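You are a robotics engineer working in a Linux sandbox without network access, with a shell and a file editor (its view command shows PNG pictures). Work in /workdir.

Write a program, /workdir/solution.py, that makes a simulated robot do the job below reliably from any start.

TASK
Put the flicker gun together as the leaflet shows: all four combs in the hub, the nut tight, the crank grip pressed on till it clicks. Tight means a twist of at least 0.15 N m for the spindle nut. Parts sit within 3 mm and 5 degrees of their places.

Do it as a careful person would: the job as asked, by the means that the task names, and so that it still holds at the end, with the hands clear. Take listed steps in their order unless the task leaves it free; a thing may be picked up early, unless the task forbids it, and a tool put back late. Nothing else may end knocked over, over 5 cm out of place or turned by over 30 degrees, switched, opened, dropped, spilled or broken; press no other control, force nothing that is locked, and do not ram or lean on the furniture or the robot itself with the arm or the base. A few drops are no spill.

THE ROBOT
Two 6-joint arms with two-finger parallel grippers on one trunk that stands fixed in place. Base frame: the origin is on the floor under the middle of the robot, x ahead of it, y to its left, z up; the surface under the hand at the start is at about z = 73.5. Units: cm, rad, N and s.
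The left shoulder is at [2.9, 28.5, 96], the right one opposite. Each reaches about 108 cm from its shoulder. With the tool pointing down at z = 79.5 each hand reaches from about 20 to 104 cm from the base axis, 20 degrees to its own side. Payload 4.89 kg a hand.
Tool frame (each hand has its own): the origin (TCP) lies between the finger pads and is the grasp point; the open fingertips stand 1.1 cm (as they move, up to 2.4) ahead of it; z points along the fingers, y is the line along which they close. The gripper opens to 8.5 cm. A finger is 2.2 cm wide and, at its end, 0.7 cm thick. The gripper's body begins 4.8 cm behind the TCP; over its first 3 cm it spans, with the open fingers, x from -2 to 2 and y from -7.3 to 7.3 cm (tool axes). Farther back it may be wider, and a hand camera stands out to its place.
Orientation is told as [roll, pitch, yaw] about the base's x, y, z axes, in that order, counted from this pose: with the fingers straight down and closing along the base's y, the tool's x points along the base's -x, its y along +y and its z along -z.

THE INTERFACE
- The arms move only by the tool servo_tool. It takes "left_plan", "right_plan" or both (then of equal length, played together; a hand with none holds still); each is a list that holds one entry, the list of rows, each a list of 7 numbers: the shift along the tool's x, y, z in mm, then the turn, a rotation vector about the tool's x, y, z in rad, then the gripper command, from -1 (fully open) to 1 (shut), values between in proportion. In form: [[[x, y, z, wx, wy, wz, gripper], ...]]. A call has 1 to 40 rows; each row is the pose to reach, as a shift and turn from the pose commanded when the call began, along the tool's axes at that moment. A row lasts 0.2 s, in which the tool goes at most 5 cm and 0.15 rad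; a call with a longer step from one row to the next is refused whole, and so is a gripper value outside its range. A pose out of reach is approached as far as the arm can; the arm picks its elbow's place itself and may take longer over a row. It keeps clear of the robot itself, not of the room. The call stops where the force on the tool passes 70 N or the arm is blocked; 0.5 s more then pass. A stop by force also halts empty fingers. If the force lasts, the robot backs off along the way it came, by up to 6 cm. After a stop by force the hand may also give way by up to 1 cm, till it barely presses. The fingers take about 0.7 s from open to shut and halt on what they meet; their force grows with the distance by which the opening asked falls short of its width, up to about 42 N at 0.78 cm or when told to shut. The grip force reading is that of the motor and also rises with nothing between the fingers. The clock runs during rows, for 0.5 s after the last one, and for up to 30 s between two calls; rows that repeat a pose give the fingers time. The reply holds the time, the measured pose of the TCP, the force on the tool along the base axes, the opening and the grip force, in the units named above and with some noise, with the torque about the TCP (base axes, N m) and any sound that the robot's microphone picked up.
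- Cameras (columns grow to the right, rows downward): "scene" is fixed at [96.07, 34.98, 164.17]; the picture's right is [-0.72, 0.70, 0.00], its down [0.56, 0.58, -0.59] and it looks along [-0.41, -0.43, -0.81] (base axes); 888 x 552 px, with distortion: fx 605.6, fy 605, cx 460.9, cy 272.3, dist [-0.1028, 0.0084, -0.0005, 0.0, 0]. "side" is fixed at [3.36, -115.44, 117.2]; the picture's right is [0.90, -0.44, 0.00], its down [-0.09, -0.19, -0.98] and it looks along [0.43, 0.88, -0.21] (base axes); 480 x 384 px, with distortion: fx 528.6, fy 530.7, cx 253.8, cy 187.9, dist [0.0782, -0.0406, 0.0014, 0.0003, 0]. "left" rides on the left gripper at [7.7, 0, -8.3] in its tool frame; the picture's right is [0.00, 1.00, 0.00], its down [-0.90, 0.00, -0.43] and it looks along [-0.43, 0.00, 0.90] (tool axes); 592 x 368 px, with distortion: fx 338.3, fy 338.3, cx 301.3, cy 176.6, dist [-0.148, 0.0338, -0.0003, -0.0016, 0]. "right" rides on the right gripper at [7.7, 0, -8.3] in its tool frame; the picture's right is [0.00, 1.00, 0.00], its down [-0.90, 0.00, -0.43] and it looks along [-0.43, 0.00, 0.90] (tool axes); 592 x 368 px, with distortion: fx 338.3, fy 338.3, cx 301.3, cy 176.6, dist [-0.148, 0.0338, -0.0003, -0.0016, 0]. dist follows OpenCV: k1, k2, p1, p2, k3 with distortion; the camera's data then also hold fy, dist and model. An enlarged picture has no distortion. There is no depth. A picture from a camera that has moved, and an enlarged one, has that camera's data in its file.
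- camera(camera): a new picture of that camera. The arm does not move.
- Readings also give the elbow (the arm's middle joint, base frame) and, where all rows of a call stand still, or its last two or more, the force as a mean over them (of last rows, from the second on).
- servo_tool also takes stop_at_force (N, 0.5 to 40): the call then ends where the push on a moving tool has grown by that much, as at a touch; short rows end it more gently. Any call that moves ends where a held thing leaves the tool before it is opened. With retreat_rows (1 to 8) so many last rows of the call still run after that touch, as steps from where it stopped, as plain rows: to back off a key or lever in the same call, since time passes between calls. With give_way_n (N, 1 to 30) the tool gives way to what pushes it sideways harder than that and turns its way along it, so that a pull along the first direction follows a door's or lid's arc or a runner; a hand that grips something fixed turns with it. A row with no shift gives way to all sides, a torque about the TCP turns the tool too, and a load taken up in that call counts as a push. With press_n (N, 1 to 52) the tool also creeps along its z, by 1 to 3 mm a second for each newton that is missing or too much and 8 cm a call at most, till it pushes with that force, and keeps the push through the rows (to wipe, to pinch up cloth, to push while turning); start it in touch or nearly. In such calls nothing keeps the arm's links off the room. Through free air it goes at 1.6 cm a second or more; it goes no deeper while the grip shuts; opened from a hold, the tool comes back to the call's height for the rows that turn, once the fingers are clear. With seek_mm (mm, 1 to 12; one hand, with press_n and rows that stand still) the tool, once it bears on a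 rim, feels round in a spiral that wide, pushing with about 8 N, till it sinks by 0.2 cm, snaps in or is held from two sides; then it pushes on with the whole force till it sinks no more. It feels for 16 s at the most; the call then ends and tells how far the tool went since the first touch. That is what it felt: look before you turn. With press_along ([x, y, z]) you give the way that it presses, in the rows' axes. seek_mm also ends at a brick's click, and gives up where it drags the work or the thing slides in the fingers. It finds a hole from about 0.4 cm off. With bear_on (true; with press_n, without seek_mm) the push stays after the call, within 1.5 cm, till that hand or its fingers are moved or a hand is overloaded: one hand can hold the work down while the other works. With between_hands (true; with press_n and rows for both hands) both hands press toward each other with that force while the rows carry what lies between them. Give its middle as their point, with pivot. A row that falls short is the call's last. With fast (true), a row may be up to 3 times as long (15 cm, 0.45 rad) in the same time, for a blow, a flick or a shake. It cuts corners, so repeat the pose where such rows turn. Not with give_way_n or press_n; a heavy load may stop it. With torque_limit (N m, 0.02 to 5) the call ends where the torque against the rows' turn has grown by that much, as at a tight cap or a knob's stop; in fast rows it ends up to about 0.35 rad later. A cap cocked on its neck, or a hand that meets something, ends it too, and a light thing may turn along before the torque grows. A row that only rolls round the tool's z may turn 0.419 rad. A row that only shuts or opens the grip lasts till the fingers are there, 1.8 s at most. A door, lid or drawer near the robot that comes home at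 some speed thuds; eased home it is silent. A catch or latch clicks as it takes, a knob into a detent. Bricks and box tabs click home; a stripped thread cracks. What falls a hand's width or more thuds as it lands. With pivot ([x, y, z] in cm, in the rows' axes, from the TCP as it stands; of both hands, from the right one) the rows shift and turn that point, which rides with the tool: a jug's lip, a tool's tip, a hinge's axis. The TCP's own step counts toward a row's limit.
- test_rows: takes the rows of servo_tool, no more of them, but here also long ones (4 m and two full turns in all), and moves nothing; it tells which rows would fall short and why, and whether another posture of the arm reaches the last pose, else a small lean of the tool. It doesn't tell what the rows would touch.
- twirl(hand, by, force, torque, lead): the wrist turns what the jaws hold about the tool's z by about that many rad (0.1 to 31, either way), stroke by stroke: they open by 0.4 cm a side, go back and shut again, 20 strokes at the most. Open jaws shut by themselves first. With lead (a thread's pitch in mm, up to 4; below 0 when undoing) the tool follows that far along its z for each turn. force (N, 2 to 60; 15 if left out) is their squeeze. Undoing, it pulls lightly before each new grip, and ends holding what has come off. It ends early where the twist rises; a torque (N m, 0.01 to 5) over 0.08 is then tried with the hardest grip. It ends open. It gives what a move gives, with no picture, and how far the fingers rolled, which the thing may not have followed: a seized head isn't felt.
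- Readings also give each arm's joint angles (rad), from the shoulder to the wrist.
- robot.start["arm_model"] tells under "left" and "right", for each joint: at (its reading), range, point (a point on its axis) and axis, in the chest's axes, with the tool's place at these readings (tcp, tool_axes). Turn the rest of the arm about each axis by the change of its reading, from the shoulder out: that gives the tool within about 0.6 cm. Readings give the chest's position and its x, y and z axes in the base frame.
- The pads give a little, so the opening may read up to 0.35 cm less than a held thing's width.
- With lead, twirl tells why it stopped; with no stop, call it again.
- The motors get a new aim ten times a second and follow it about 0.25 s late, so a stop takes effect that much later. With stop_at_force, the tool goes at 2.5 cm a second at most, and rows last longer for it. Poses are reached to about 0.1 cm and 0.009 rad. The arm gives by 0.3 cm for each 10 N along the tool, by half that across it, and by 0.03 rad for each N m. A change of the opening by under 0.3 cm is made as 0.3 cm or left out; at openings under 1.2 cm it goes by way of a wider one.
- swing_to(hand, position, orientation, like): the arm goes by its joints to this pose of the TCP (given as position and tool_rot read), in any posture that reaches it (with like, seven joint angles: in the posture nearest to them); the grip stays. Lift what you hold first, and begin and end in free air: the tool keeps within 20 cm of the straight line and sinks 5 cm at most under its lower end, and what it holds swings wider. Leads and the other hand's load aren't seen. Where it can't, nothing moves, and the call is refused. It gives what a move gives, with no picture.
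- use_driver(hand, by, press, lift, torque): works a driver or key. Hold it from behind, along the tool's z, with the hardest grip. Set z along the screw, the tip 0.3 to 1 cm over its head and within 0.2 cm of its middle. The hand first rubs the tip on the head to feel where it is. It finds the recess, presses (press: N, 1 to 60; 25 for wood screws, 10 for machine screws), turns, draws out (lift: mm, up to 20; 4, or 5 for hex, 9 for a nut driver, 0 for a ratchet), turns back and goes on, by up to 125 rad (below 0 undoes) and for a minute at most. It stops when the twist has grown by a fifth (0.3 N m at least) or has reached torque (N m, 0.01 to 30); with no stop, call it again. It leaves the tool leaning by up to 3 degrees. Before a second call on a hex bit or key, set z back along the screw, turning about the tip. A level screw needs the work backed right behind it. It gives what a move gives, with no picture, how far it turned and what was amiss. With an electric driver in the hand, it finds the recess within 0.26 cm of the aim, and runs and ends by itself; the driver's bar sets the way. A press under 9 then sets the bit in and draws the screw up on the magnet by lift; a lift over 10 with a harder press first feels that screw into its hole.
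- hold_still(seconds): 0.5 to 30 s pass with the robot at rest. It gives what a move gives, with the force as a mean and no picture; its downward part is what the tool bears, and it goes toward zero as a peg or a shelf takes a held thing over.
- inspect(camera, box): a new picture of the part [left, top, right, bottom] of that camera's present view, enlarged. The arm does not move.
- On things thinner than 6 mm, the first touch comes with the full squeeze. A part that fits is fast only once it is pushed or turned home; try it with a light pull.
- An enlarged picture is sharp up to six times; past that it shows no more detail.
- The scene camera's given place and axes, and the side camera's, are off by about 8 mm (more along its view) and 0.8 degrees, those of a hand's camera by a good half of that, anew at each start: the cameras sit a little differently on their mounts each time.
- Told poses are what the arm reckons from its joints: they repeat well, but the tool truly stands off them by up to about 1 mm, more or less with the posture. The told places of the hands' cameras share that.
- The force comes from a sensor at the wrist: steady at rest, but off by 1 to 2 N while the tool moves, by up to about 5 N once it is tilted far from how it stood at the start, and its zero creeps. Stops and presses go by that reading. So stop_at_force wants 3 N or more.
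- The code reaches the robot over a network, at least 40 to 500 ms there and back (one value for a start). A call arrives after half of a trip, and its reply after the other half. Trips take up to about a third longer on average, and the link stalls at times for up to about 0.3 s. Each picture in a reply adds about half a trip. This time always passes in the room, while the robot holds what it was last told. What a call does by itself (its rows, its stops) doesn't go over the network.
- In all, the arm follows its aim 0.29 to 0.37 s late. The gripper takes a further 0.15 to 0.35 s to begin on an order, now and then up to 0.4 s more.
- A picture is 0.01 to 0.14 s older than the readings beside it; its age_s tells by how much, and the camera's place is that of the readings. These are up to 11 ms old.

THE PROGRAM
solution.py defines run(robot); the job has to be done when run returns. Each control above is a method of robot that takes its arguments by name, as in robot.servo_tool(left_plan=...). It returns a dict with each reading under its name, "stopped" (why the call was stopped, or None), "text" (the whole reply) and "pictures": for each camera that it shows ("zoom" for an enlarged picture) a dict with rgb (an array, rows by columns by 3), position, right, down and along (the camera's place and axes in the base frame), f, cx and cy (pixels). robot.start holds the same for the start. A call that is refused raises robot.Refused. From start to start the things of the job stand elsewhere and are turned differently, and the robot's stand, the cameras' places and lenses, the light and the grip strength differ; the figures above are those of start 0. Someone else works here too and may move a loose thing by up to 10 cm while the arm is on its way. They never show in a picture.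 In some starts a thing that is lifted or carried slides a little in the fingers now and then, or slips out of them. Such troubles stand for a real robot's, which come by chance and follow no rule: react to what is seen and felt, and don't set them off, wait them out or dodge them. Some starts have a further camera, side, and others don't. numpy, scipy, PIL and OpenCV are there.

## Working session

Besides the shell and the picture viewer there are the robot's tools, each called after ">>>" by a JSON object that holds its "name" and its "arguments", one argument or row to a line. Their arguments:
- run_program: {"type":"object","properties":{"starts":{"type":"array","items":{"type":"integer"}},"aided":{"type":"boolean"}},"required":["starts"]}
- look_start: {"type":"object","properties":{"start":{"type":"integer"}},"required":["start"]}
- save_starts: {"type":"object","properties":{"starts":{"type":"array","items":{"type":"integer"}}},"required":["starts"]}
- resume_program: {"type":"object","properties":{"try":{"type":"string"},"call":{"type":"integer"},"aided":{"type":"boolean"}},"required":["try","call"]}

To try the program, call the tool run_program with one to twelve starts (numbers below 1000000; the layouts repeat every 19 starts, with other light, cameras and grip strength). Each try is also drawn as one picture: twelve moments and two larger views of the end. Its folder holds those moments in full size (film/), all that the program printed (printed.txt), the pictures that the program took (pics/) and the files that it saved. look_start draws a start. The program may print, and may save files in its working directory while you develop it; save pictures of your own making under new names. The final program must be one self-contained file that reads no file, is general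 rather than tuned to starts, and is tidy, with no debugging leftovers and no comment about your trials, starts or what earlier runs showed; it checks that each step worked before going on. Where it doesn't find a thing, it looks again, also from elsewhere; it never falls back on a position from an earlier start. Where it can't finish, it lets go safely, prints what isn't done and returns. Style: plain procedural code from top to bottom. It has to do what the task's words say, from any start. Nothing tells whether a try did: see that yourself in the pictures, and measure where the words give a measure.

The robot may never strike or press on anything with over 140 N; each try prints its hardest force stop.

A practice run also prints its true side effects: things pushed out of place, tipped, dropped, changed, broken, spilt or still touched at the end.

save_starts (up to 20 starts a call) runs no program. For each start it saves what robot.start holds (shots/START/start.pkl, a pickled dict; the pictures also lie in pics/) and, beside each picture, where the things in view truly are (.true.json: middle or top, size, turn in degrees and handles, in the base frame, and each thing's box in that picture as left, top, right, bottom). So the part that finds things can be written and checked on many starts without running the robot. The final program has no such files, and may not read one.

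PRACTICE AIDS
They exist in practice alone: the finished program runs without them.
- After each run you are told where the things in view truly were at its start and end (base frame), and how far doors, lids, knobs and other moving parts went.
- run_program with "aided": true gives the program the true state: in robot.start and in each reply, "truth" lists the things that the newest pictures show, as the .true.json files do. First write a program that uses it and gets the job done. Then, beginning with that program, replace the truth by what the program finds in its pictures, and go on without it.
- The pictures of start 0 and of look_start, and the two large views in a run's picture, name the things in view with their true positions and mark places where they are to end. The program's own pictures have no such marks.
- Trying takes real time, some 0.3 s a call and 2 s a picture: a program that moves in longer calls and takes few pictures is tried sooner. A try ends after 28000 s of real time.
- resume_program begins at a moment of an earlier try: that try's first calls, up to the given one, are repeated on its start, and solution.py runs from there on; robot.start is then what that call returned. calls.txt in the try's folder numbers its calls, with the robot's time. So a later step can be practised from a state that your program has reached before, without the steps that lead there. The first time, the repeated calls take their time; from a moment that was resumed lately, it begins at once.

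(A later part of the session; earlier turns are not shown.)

>>> {"name": "run_program", "arguments": {
  "starts": [118,121,122,123,124,125,126,127,128,129,130,131],
  "aided": true
}}

```text
start 118: the program ran to its end; ended at 1416 s after 494 calls; force stops 0; side effects: none; picture: runs/027_start118/film.png
truly, at the start (base frame, cm): slotted hub middle [70.4, -7.6, 78.6], turned 173.0 degrees; spring comb middle [82.0, -11.9, 78.5], turned -90.0 degrees; spring comb middle [82.0, -23.9, 78.5], turned -90.0 degrees; spring comb middle [89.5, -11.9, 78.5], turned -90.0 degrees; spring comb middle [89.5, -23.9, 78.5], turned -90.0 degrees; flick roller middle [71.0, -21.0, 78.6], turned -90.0 degrees; side cover middle [85.6, 36.2, 76.0], turned -76.0 degrees; crank middle [66.5, 35.5, 76.2], turned 31.0 degrees; spindle nut middle [72.2, 23.8, 75.2], turned -91.0 degrees; crank grip middle [67.6, -26.6, 75.8], turned -43.0 degrees; gun drum middle [78.9, 8.4, 81.1], turned -90.0 degrees; flicker gun work board middle [80.0, 11.0, 74.9], turned -90.0 degrees
truly, at the end (base frame, cm): slotted hub middle [80.4, 11.0, 78.9], turned -178.0 degrees; spring comb middle [84.1, 11.2, 78.9], turned 2.0 degrees; spring comb middle [80.2, 14.8, 78.9], turned 92.0 degrees; spring comb middle [80.5, 7.2, 78.9], turned -88.0 degrees; spring comb middle [76.6, 10.9, 78.9], turned -178.0 degrees; flick roller middle [74.2, 14.3, 78.9], turned -15.0 degrees; side cover middle [78.7, 11.1, 84.1], turned -90.0 degrees; crank middle [83.3, 11.1, 86.1], turned 0.0 degrees; spindle nut middle [80.4, 11.0, 87.6], turned -180.0 degrees; crank grip middle [86.5, 11.1, 88.5], turned 96.0 degrees
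While fitting the crank: the held part slipped from the fingers.
The flicker gun is put together.

start 121: the program ran to its end; ended at 1326 s after 488 calls; force stops 0; side effects: none; picture: runs/027_start121/film.png
truly, at the start (base frame, cm): slotted hub middle [54.0, -33.3, 78.6], turned -62.0 degrees; spring comb middle [72.0, -16.8, 78.5], turned -90.0 degrees; spring comb middle [72.0, -28.8, 78.5], turned -90.0 degrees; spring comb middle [79.5, -16.8, 78.5], turned -90.0 degrees; spring comb middle [79.5, -28.8, 78.5], turned -90.0 degrees; flick roller middle [61.0, -26.0, 78.6], turned -90.0 degrees; side cover middle [75.9, 37.9, 76.0], turned 63.0 degrees; crank middle [56.4, 32.3, 76.3], turned -105.0 degrees; spindle nut middle [38.9, 26.3, 74.3], turned 16.0 degrees; crank grip middle [54.7, -5.7, 75.8], turned -7.0 degrees; gun drum middle [68.9, 3.4, 81.1], turned -90.0 degrees; flicker gun work board middle [70.0, 6.0, 74.9], turned -90.0 degrees
truly, at the end (base frame, cm): slotted hub middle [70.6, 6.1, 78.9], turned -1.0 degrees; spring comb middle [70.5, 2.4, 78.9], turned -91.0 degrees; spring comb middle [66.8, 6.1, 78.9], turned 179.0 degrees; spring comb middle [74.4, 6.1, 78.9], turned -1.0 degrees; spring comb middle [70.7, 9.9, 78.9], turned 89.0 degrees; flick roller middle [64.4, 9.5, 78.9], turned 15.0 degrees; side cover middle [69.0, 6.2, 84.1], turned -90.0 degrees; crank middle [73.5, 6.1, 86.1], turned 0.0 degrees; spindle nut middle [70.6, 6.1, 87.6], turned -138.0 degrees; crank grip middle [76.7, 6.1, 88.5], turned -149.0 degrees
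While fitting the cover: the cover is no longer where it was seen.
The flicker gun is put together.

start 122: the program ran to its end; ended at 1283 s after 448 calls; force stops 0; side effects: none; picture: runs/027_start122/film.png
truly, at the start (base frame, cm): slotted hub middle [60.3, -47.9, 78.6], turned -85.0 degrees; spring comb middle [77.0, -26.8, 78.5], turned -90.0 degrees; spring comb middle [77.0, -38.8, 78.5], turned -90.0 degrees; spring comb middle [84.5, -26.8, 78.5], turned -90.0 degrees; spring comb middle [84.5, -38.8, 78.5], turned -90.0 degrees; flick roller middle [66.0, -36.0, 78.6], turned -90.0 degrees; side cover middle [84.5, 26.3, 76.0], turned -171.0 degrees; crank middle [54.6, 22.8, 74.6], turned 85.0 degrees; spindle nut middle [65.7, 11.1, 75.2], turned 71.0 degrees; crank grip middle [59.7, -14.8, 75.8], turned -95.0 degrees; gun drum middle [73.9, -6.6, 81.1], turned -90.0 degrees; flicker gun work board middle [75.0, -4.0, 74.9], turned -90.0 degrees
truly, at the end (base frame, cm): slotted hub middle [75.4, -4.0, 78.9], turned -90.0 degrees; spring comb middle [71.6, -4.1, 78.9], turned -180.0 degrees; spring comb middle [75.3, -0.2, 78.9], turned 90.0 degrees; spring comb middle [75.4, -7.8, 78.9], turned -90.0 degrees; spring comb middle [79.2, -3.9, 78.9], turned 0.0 degrees; flick roller middle [69.3, -0.7, 78.9], turned 1.0 degrees; side cover middle [73.8, -4.1, 84.1], turned -89.0 degrees; crank middle [78.4, -4.0, 86.1], turned 0.0 degrees; spindle nut middle [75.5, -4.0, 87.6], turned -64.0 degrees; crank grip middle [81.6, -4.0, 88.5], turned -162.0 degrees
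The flicker gun is put together.

start 123: the program ran to its end; ended at 1240 s after 457 calls; force stops 0; side effects: none; picture: runs/027_start123/film.png
truly, at the start (base frame, cm): slotted hub middle [45.6, -30.7, 76.0], turned 92.0 degrees; spring comb middle [72.0, -11.8, 78.5], turned -90.0 degrees; spring comb middle [72.0, -23.8, 78.5], turned -90.0 degrees; spring comb middle [79.5, -11.8, 78.5], turned -90.0 degrees; spring comb middle [79.5, -23.8, 78.5], turned -90.0 degrees; flick roller middle [61.0, -21.0, 78.6], turned -90.0 degrees; side cover middle [78.9, 46.8, 75.9], turned -55.0 degrees; crank middle [51.9, 39.3, 75.5], turned -11.0 degrees; spindle nut middle [61.2, 27.0, 75.2], turned 103.0 degrees; crank grip middle [59.1, -6.9, 75.8], turned 34.0 degrees; gun drum middle [68.9, 8.4, 81.1], turned -90.0 degrees; flicker gun work board middle [70.0, 11.0, 74.9], turned -90.0 degrees
truly, at the end (base frame, cm): slotted hub middle [70.6, 11.0, 78.9], turned -180.0 degrees; spring comb middle [70.6, 7.2, 78.9], turned -90.0 degrees; spring comb middle [66.8, 10.9, 78.9], turned -180.0 degrees; spring comb middle [74.3, 10.9, 78.9], turned 0.0 degrees; spring comb middle [70.6, 14.8, 78.9], turned 90.0 degrees; flick roller middle [64.4, 14.4, 78.9], turned -1.0 degrees; side cover middle [69.0, 10.9, 84.1], turned -90.0 degrees; crank middle [73.5, 11.0, 86.1], turned -1.0 degrees; spindle nut middle [70.5, 11.0, 87.6], turned -52.0 degrees; crank grip middle [76.7, 10.9, 88.5], turned 119.0 degrees
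The flicker gun is put together.

start 124: the program ran to its end; ended at 2145 s after 806 calls; force stops 0; side effects: none; picture: runs/027_start124/film.png
truly, at the start (base frame, cm): slotted hub middle [46.6, -6.8, 77.7], turned -68.0 degrees; spring comb middle [72.0, -21.8, 78.5], turned -90.0 degrees; spring comb middle [72.0, -33.8, 78.5], turned -90.0 degrees; spring comb middle [79.5, -21.8, 78.5], turned -90.0 degrees; spring comb middle [79.5, -33.8, 78.5], turned -90.0 degrees; flick roller middle [61.0, -31.0, 78.6], turned -90.0 degrees; side cover middle [76.5, 29.2, 76.0], turned -1.0 degrees; crank middle [57.6, 24.7, 75.9], turned -3.0 degrees; spindle nut middle [47.6, 19.2, 74.3], turned 32.0 degrees; crank grip middle [59.1, -24.7, 75.8], turned 18.0 degrees; gun drum middle [68.9, -1.6, 81.1], turned -90.0 degrees; flicker gun work board middle [70.0, 1.0, 74.9], turned -90.0 degrees
truly, at the end (base frame, cm): slotted hub middle [70.6, 1.1, 78.9], turned -89.0 degrees; spring comb middle [70.6, 4.9, 78.9], turned 91.0 degrees; spring comb middle [70.6, -2.6, 78.9], turned -89.0 degrees; spring comb middle [74.4, 1.2, 78.9], turned 1.0 degrees; spring comb middle [66.8, 1.1, 78.9], turned -179.0 degrees; flick roller middle [64.5, 4.5, 78.9], turned 0.0 degrees; side cover middle [69.0, 1.1, 84.1], turned -90.0 degrees; crank middle [73.5, 1.1, 86.1], turned 0.0 degrees; spindle nut middle [70.6, 1.1, 87.6], turned -105.0 degrees; crank grip middle [76.7, 1.1, 88.5], turned 110.0 degrees
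While fitting the comb: the held part slipped from the fingers.
While fitting the comb: the held part slipped from the fingers.
While fitting the cover: the held part slipped from the fingers.
While fitting the cover: the held part slipped from the fingers.
The flicker gun is put together.

start 125: the program ran to its end; ended at 1375 s after 522 calls; force stops 0; side effects: none; picture: runs/027_start125/film.png
truly, at the start (base frame, cm): slotted hub middle [40.0, -10.2, 77.7], turned -24.0 degrees; spring comb middle [67.0, -21.8, 78.5], turned -90.0 degrees; spring comb middle [67.0, -33.8, 78.5], turned -90.0 degrees; spring comb middle [74.5, -21.8, 78.5], turned -90.0 degrees; spring comb middle [74.5, -33.8, 78.5], turned -90.0 degrees; flick roller middle [56.0, -31.0, 78.6], turned -90.0 degrees; side cover middle [69.1, 30.3, 76.0], turned 135.0 degrees; crank middle [50.3, 36.5, 75.5], turned 6.0 degrees; spindle nut middle [50.7, 6.5, 75.2], turned -165.0 degrees; crank grip middle [62.1, -56.1, 75.0], turned -112.0 degrees; gun drum middle [63.9, -1.6, 81.1], turned -90.0 degrees; flicker gun work board middle [65.0, 1.0, 74.9], turned -90.0 degrees
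truly, at the end (base frame, cm): slotted hub middle [65.5, 1.1, 78.9], turned 1.0 degrees; spring comb middle [61.8, 1.0, 78.9], turned -179.0 degrees; spring comb middle [65.6, -2.7, 78.9], turned -89.0 degrees; spring comb middle [65.4, 4.8, 78.9], turned 91.0 degrees; spring comb middle [69.3, 1.0, 78.9], turned 1.0 degrees; flick roller middle [59.5, 4.5, 78.9], turned 14.0 degrees; side cover middle [64.0, 1.0, 84.1], turned -91.0 degrees; crank middle [68.5, 1.0, 86.1], turned -1.0 degrees; spindle nut middle [65.5, 1.0, 87.6], turned 53.0 degrees; crank grip middle [71.7, 0.9, 88.5], turned -70.0 degrees
While fitting the roller: the held part slipped from the fingers.
The flicker gun is put together.

start 126: the program ran to its end; ended at 1199 s after 469 calls; force stops 0; side effects: none; picture: runs/027_start126/film.png
truly, at the start (base frame, cm): slotted hub middle [51.6, -26.2, 78.6], turned -103.0 degrees; spring comb middle [67.0, -26.8, 78.5], turned -90.0 degrees; spring comb middle [67.0, -38.8, 78.5], turned -90.0 degrees; spring comb middle [74.5, -26.8, 78.5], turned -90.0 degrees; spring comb middle [74.5, -38.8, 78.5], turned -90.0 degrees; flick roller middle [56.0, -36.0, 78.6], turned -90.0 degrees; side cover middle [65.6, 24.4, 76.0], turned 118.0 degrees; crank middle [43.3, 12.6, 74.6], turned -112.0 degrees; spindle nut middle [49.4, 23.2, 75.2], turned -60.0 degrees; crank grip middle [55.9, -55.9, 74.9], turned 94.0 degrees; gun drum middle [63.9, -6.6, 81.1], turned -90.0 degrees; flicker gun work board middle [65.0, -4.0, 74.9], turned -90.0 degrees
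truly, at the end (base frame, cm): slotted hub middle [65.5, -4.0, 78.9], turned -91.0 degrees; spring comb middle [61.7, -3.9, 78.9], turned 179.0 degrees; spring comb middle [65.5, -0.2, 78.9], turned 89.0 degrees; spring comb middle [69.3, -4.1, 78.9], turned -1.0 degrees; spring comb middle [65.4, -7.8, 78.9], turned -91.0 degrees; flick roller middle [59.4, -0.5, 78.9], turned 14.0 degrees; side cover middle [63.9, -4.1, 84.1], turned -91.0 degrees; crank middle [68.4, -4.1, 86.1], turned -2.0 degrees; spindle nut middle [65.5, -4.0, 87.6], turned -172.0 degrees; crank grip middle [71.7, -4.2, 88.5], turned 37.0 degrees
The flicker gun is put together.

start 127: the program ran to its end; ended at 1330 s after 446 calls; force stops 0; side effects: none; picture: runs/027_start127/film.png
truly, at the start (base frame, cm): slotted hub middle [66.2, -46.1, 76.0], turned 167.0 degrees; spring comb middle [77.0, -16.8, 78.5], turned -90.0 degrees; spring comb middle [77.0, -28.8, 78.5], turned -90.0 degrees; spring comb middle [84.5, -16.9, 78.5], turned -90.0 degrees; spring comb middle [84.5, -28.9, 78.5], turned -90.0 degrees; flick roller middle [66.0, -26.0, 78.6], turned -90.0 degrees; side cover middle [77.8, 32.9, 76.0], turned 20.0 degrees; crank middle [55.6, 31.7, 75.3], turned -18.0 degrees; spindle nut middle [63.4, 29.7, 75.2], turned -168.0 degrees; crank grip middle [62.9, -33.2, 75.8], turned -105.0 degrees; gun drum middle [73.9, 3.4, 81.1], turned -90.0 degrees; flicker gun work board middle [75.0, 6.0, 74.9], turned -90.0 degrees
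truly, at the end (base frame, cm): slotted hub middle [75.7, 6.0, 78.9], turned -90.0 degrees; spring comb middle [71.9, 6.0, 78.9], turned -180.0 degrees; spring comb middle [79.4, 6.0, 78.9], turned 0.0 degrees; spring comb middle [75.6, 9.8, 78.9], turned 90.0 degrees; spring comb middle [75.7, 2.3, 78.9], turned -90.0 degrees; flick roller middle [69.6, 9.4, 78.9], turned 0.0 degrees; side cover middle [74.1, 6.1, 84.1], turned -90.0 degrees; crank middle [78.6, 6.0, 86.1], turned 0.0 degrees; spindle nut middle [75.7, 6.0, 87.6], turned 126.0 degrees; crank grip middle [81.9, 6.0, 88.5], turned -165.0 degrees
The flicker gun is put together.

start 128: the program ran to its end; ended at 1161 s after 425 calls; force stops 0; side effects: none; picture: runs/027_start128/film.png
truly, at the start (base frame, cm): slotted hub middle [50.1, -19.0, 76.0], turned -118.0 degrees; spring comb middle [77.0, -31.8, 78.5], turned -90.0 degrees; spring comb middle [77.0, -43.8, 78.5], turned -90.0 degrees; spring comb middle [84.5, -31.8, 78.5], turned -90.0 degrees; spring comb middle [84.5, -43.8, 78.5], turned -90.0 degrees; flick roller middle [66.0, -41.0, 78.6], turned -90.0 degrees; side cover middle [70.5, 24.6, 76.0], turned 91.0 degrees; crank middle [54.9, 22.5, 75.2], turned 26.0 degrees; spindle nut middle [62.4, 12.7, 75.2], turned -80.0 degrees; crank grip middle [57.9, -50.5, 75.8], turned -118.0 degrees; gun drum middle [73.9, -11.6, 81.1], turned -90.0 degrees
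truly, at the end (base frame, cm): slotted hub middle [75.5, -8.9, 78.9], turned -179.0 degrees; spring comb middle [71.7, -8.9, 78.9], turned -179.0 degrees; spring comb middle [75.4, -5.1, 78.9], turned 91.0 degrees; spring comb middle [79.2, -8.8, 78.9], turned 1.0 degrees; spring comb middle [75.6, -12.7, 78.9], turned -89.0 degrees; flick roller middle [69.4, -5.5, 78.9], turned 16.0 degrees; side cover middle [73.9, -8.8, 84.1], turned -90.0 degrees; crank middle [78.5, -8.8, 86.1], turned 0.0 degrees; spindle nut middle [75.5, -8.9, 87.6], turned 165.0 degrees; crank grip middle [81.7, -8.8, 88.5], turned -152.0 degrees
The flicker gun is put together.

start 129: the program ran to its end; ended at 1205 s after 461 calls; force stops 0; side effects: none; picture: runs/027_start129/film.png
truly, at the start (base frame, cm): slotted hub middle [71.1, -29.1, 78.6], turned 99.0 degrees; spring comb middle [82.0, -31.9, 78.5], turned -90.0 degrees; spring comb middle [82.0, -43.9, 78.5], turned -90.0 degrees; spring comb middle [89.5, -31.9, 78.5], turned -90.0 degrees; spring comb middle [89.5, -43.9, 78.5], turned -90.0 degrees; flick roller middle [71.0, -41.0, 78.6], turned -90.0 degrees; side cover middle [86.9, 17.9, 76.0], turned 24.0 degrees; crank middle [66.8, 20.2, 75.5], turned -179.0 degrees; spindle nut middle [66.5, 28.7, 75.2], turned 164.0 degrees; crank grip middle [63.2, -50.1, 75.8], turned 167.0 degrees; gun drum middle [78.9, -11.6, 81.1], turned -90.0 degrees
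truly, at the end (base frame, cm): slotted hub middle [80.4, -8.9, 78.9], turned 91.0 degrees; spring comb middle [80.5, -12.6, 78.9], turned -89.0 degrees; spring comb middle [76.6, -8.9, 78.9], turned -179.0 degrees; spring comb middle [84.2, -8.8, 78.9], turned 1.0 degrees; spring comb middle [80.4, -5.1, 78.9], turned 91.0 degrees; flick roller middle [74.2, -5.6, 78.9], turned -149.0 degrees; side cover middle [78.8, -8.9, 84.1], turned -90.0 degrees; crank middle [83.3, -8.9, 86.1], turned 0.0 degrees; spindle nut middle [80.3, -8.9, 87.6], turned -24.0 degrees; crank grip middle [86.5, -8.9, 88.5], turned 104.0 degrees
The flicker gun is put together.

start 130: the program ran to its end; ended at 1232 s after 455 calls; force stops 0; side effects: none; picture: runs/027_start130/film.png
truly, at the start (base frame, cm): slotted hub middle [50.1, -3.3, 78.6], turned 81.0 degrees; spring comb middle [67.0, -26.8, 78.5], turned -90.0 degrees; spring comb middle [67.0, -38.8, 78.5], turned -90.0 degrees; spring comb middle [74.5, -26.8, 78.5], turned -90.0 degrees; spring comb middle [74.5, -38.8, 78.5], turned -90.0 degrees; flick roller middle [56.0, -36.0, 78.6], turned -90.0 degrees; side cover middle [71.9, 29.7, 76.0], turned -51.0 degrees; crank middle [53.4, 34.3, 75.5], turned 171.0 degrees; spindle nut middle [32.6, 21.0, 74.3], turned -38.0 degrees; crank grip middle [50.5, -41.1, 75.8], turned -47.0 degrees; gun drum middle [63.9, -6.6, 81.1], turned -90.0 degrees; flicker gun work board middle [65.0, -4.0, 74.9], turned -90.0 degrees
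truly, at the end (base frame, cm): slotted hub middle [65.6, -3.9, 78.9], turned 90.0 degrees; spring comb middle [61.9, -3.9, 78.9], turned 180.0 degrees; spring comb middle [65.6, -0.1, 78.9], turned 90.0 degrees; spring comb middle [65.6, -7.6, 78.9], turned -90.0 degrees; spring comb middle [69.4, -3.8, 78.9], turned 0.0 degrees; flick roller middle [59.5, -0.4, 78.9], turned 16.0 degrees; side cover middle [64.0, -3.9, 84.1], turned -90.0 degrees; crank middle [68.5, -3.9, 86.1], turned 0.0 degrees; spindle nut middle [65.6, -3.8, 87.6], turned 164.0 degrees; crank grip middle [71.8, -3.9, 88.5], turned 106.0 degrees
The flicker gun is put together.

start 131: the program ran to its end; ended at 1163 s after 437 calls; force stops 0; side effects: none; picture: runs/027_start131/film.png
truly, at the start (base frame, cm): slotted hub middle [54.2, -33.1, 78.6], turned 94.0 degrees; spring comb middle [67.0, -11.8, 78.5], turned -90.0 degrees; spring comb middle [67.0, -23.8, 78.5], turned -90.0 degrees; spring comb middle [74.5, -11.8, 78.5], turned -90.0 degrees; spring comb middle [74.5, -23.8, 78.5], turned -90.0 degrees; flick roller middle [56.0, -21.0, 78.6], turned -90.0 degrees; side cover middle [67.1, 35.0, 76.0], turned 159.0 degrees; crank middle [50.6, 49.2, 75.5], turned -104.0 degrees; spindle nut middle [45.5, 6.6, 74.6], turned -63.0 degrees; crank grip middle [58.8, -25.5, 75.8], turned -51.0 degrees; gun drum middle [63.9, 8.4, 81.1], turned -90.0 degrees; flicker gun work board middle [65.0, 11.0, 74.9], turned -90.0 degrees; leaflet middle [95.1, 5.2, 86.8], turned -90.0 degrees
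truly, at the end (base frame, cm): slotted hub middle [65.6, 11.1, 78.9], turned 89.0 degrees; spring comb middle [61.8, 11.2, 78.9], turned 179.0 degrees; spring comb middle [65.5, 7.3, 78.9], turned -91.0 degrees; spring comb middle [69.3, 11.0, 78.9], turned -1.0 degrees; spring comb middle [65.7, 14.8, 78.9], turned 89.0 degrees; flick roller middle [59.4, 14.4, 78.9], turned -16.0 degrees; side cover middle [64.0, 11.1, 84.1], turned -90.0 degrees; crank middle [68.5, 11.1, 86.1], turned 0.0 degrees; spindle nut middle [65.6, 11.1, 87.6], turned 97.0 degrees; crank grip middle [71.7, 11.1, 88.5], turned -150.0 degrees
The flicker gun is put together.
```

```bash
cd /workdir; grep -h "> twirl" runs/02[67]_*/log.txt | sed 's/^\[[^]]*\]//' | cut -c1-330 | sed -E 's/[0-9]+\.[0-9]+ rad/N rad/; s/[0-9]+ strokes?/N strokes/' | sort | uniq -c | sort -rn | head -12; grep -h "heard" runs/02[67]_*/log.txt | sed 's/^\[[^]]*\]//' | grep -oE "heard: [a-z ,]*|\] [0-9]+$" | sort | uniq -c; for d in runs/027_*; do echo -n "$(basename $d): "; awk '/== /{if(n!="")printf "%s:%d ", n, k; n=$3; k=0} /lower True/{k++} END{printf "%s:%d\n", n,k}' $d/log.txt; done
```

```text
     71     > twirl ['fingers rolled: 12.008', 'strokes: 5'] 
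      4     > twirl ['fingers rolled: 3.718', 'strokes: 3', 'stopped: the twist at the wrist rose to the torque asked for'] 
      3     > twirl ['fingers rolled: 3.683', 'strokes: 3', 'stopped: the twist at the wrist rose to the torque asked for'] 
      3     > twirl ['fingers rolled: 3.665', 'strokes: 3', 'stopped: the twist at the wrist rose to the torque asked for'] 
      2     > twirl ['fingers rolled: 4.381', 'strokes: 4', 'stopped: the twist at the wrist rose to the torque asked for'] 
      2     > twirl ['fingers rolled: 3.735', 'strokes: 3', 'stopped: the twist at the wrist rose to the torque asked for'] 
      2     > twirl ['fingers rolled: 3.246', 'strokes: 3', 'stopped: the twist at the wrist rose to the torque asked for'] 
      1     > twirl ['fingers rolled: 5.358', 'strokes: 4', 'stopped: the twist at the wrist rose to the torque asked for'] 
      1     > twirl ['fingers rolled: 4.782', 'strokes: 4', 'stopped: the twist at the wrist rose to the torque asked for'] 
      1     > twirl ['fingers rolled: 3.857', 'strokes: 3', 'stopped: the twist at the wrist rose to the torque asked for'] 
      1     > twirl ['fingers rolled: 3.595', 'strokes: 3', 'stopped: the twist at the wrist rose to the torque asked for'] 
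      1     > twirl ['fingers rolled: 3.473', 'strokes: 3', 'stopped: the twist at the wrist rose to the torque asked for'] 
     21 ] 30
      3 ] 42
     24 heard: snap
      2 heard: thud
027_start118: hub:1 comb:1 comb:1 comb:1 comb:1 roller:1 cover:1 crank:1 nut:1 grip:1
027_start121: hub:1 comb:1 comb:1 comb:1 comb:1 roller:1 cover:1 crank:1 nut:1 grip:2
027_start122: hub:1 comb:1 comb:1 comb:1 comb:1 roller:1 cover:1 crank:1 nut:1 grip:4
027_start123: hub:1 comb:1 comb:1 comb:1 comb:1 roller:1 cover:1 crank:6 nut:1 grip:1
027_start124: hub:1 comb:1 comb:2 comb:1 comb:1 roller:1 cover:1 crank:1 nut:1 grip:1
027_start125: hub:1 comb:1 comb:1 comb:1 comb:1 roller:1 cover:1 crank:2 nut:1 grip:1
027_start126: hub:1 comb:1 comb:1 comb:1 comb:1 roller:1 cover:1 crank:7 nut:1 grip:1
027_start127: hub:1 comb:1 comb:1 comb:1 comb:1 roller:1 cover:1 crank:1 nut:1 grip:1
027_start128: hub:1 comb:1 comb:1 comb:1 comb:1 roller:1 cover:1 crank:2 nut:1 grip:1
027_start129: hub:1 comb:1 comb:1 comb:1 comb:1 roller:1 cover:1 crank:2 nut:2 grip:1
027_start130: hub:1 comb:1 comb:1 comb:1 comb:1 roller:1 cover:1 crank:7 nut:1 grip:1
027_start131: hub:1 comb:1 comb:1 comb:1 comb:1 roller:1 cover:1 crank:2 nut:2 grip:1
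```

```bash
cd /workdir; for s in 123 126 130; do sed -n '/== crank/,/== nut/p' runs/027_start$s/log.txt | grep -E "hold|check_seat|lower True|measured|plan" | cut -c1-170; echo; done
```

```text
[792|908|c334]    plan direct left crank cost 0.5 grasp [-0.00 0.00 2.71] lean 0.0 -0.0 head 0.0 | pick tilt 13 str 25.3 roll 0.51 | put tilt 0 str 62.5 roll -0.25 cpu 0.
[835|945|c353]    hold q 0.54 [-0.00 0.05 0.06] lean 0.0 0.5 head -0.9 w 2.6 believed [73.52 10.87 90.56] [([73.6, 10.9, 90.5], -1.0, 0)] v102 cpu 2
[835|949|c354]    check_seat gun q 0.71 change [-0.04 0.02 -0.00] lean 0.0 0.0 head 0.0 v103
[846|962|c356]    lower True [0.01 0.03 1.54] lean -0.0 0.0 head -0.1 F [ 0.6 -0.4  0.6] w 2.6
[848|968|c357]    lower True [-0.02 0.03 1.47] lean -0.0 0.0 head -0.1 F [-0.6  0.   0.6] w 2.6
[856|982|c364]    lower True [0.05 -0.05 1.60] lean -0.1 0.1 head 1.6 F [ 0.2 -0.2 -0.1] w 2.6
[858|988|c365]    lower True [0.04 -0.04 1.58] lean -0.1 0.1 head 1.6 F [-0.2 -0.2  1.2] w 2.6
[867|1001|c372]    lower True [-0.03 0.11 1.44] lean 0.2 -0.3 head -1.5 F [-0.1 -1.  -0.3] w 2.6
[871|1018|c373]    lower True [-0.02 0.10 0.01] lean 0.2 -0.3 head -1.5 F [ 0.2 -1.   1.4] w 2.6
[885|1035|c380]    measured crank q 0.55 [-0.03 0.06 0.01] lean -0.0 0.8 head 0.5 [([73.5, 11.0, 86.0], 0.0, 4)]

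[749|857|c335]    plan direct left crank cost 1.1 grasp [-0.00 0.00 3.31] lean 0.0 -0.0 head 0.0 | pick tilt 0 str 35.0 roll 1.64 | put tilt 0 str 66.1 roll -0.48 cpu 0.0
[793|897|c354]    hold q 0.66 [-0.00 0.01 0.00] lean -0.2 0.1 head 0.5 w 2.48 believed [68.32 -4.1  90.7 ] [([68.5, -4.1, 90.7], 0.0, 1)] v104 cpu 2
[793|900|c355]    check_seat gun q 0.83 change [0.03 0.01 0.00] lean 0.0 -0.0 head -0.0 v105
[808|918|c362]    lower True [-0.02 -0.01 1.59] lean 0.2 0.0 head -0.0 F [-0.4 -0.5  0. ] w 2.48
[810|923|c363]    lower True [-0.04 0.00 1.57] lean 0.2 0.0 head -0.0 F [-0.3 -0.3  0.5] w 2.48
[817|935|c370]    lower True [0.16 -0.03 1.75] lean 0.1 -0.1 head 1.5 F [-0.3 -1.   0.8] w 2.48
[819|943|c371]    lower True [0.16 -0.03 1.75] lean 0.1 -0.0 head 1.5 F [ 0.3 -0.7  1.3] w 2.48
[827|957|c378]    lower True [0.01 -0.01 1.62] lean 0.1 -0.0 head -1.6 F [-1.  -0.4  0.5] w 2.48
[829|963|c379]    lower True [-0.01 0.02 1.59] lean 0.2 0.0 head -1.5 F [-0.8  0.   0. ] w 2.48
[839|980|c386]    lower True [-0.11 0.03 0.08] lean 0.1 -0.0 head -0.1 F [-0.4 -1.   1.2] w 2.48
[852|996|c393]    measured crank q 0.64 [-0.04 0.01 0.06] lean 0.2 1.4 head 0.7 [([68.5, -4.0, 86.0], 0.0, 3)]

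[770|894|c325]    plan direct left crank cost 0.5 grasp [0.00 -0.00 2.71] lean 0.0 0.0 head 180.0 | pick tilt 1 str 39.5 roll 0.25 | put tilt 0 str 66.0 roll 2.66 cpu 0.1
[816|936|c344]    hold q 0.65 [0.02 -0.00 -0.19] lean -0.0 -0.6 head -0.4 w 2.59 believed [68.39 -4.08 90.4 ] [([68.4, -4.1, 90.5], -1.0, 0)] v102 cpu 2
[816|939|c345]    check_seat gun q 0.86 change [0.23 -0.06 -0.00] lean -0.0 -0.0 head 0.0 v103
[829|955|c350]    lower True [-0.07 -0.01 1.44] lean 0.2 0.1 head 0.3 F [-1.  -0.5  0.5] w 2.59
[831|959|c351]    lower True [-0.07 -0.01 1.43] lean 0.0 0.1 head 0.3 F [-1.1 -0.9  0.1] w 2.59
[839|984|c358]    lower True [0.15 0.03 1.53] lean -0.5 0.3 head 1.7 F [-3.6 -1.2 -1.3] w 2.59
[841|989|c359]    lower True [0.16 0.04 1.51] lean -0.4 0.7 head 1.6 F [-3.6 -2.2  0.9] w 2.59
[846|1002|c363]    lower True [0.03 0.09 1.39] lean 0.2 0.3 head -1.8 F [-1.  -0.4  0.2] w 2.59
[848|1007|c364]    lower True [0.02 0.10 1.37] lean 0.2 0.3 head -1.8 F [-0.7 -0.4 -0.7] w 2.59
[859|1025|c371]    lower True [-0.04 0.14 -0.17] lean 0.3 -0.2 head 0.1 F [ 0.1 -0.9  0.3] w 2.59
[871|1042|c378]    measured crank q 0.70 [-0.02 0.05 -0.01] lean -0.1 1.8 head 0.6 [([68.6, -4.0, 86.0], 0.0, 3)]
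```

```bash
cd /workdir && cat dev/mk.sh && dev/mk.sh && wc -l solution.py && python3 -m py_compile solution.py && grep -n -i -E "open\(|pickle|truth|dbg|debug|imwrite|np\.save|np\.load" solution.py; echo done
```

```text
#!/bin/bash
cd /workdir/dev; cat p[0-9]_*.py "$@" > ../solution.py; python3 -c "import ast;ast.parse(open('../solution.py').read())"
1657 solution.py
done
```

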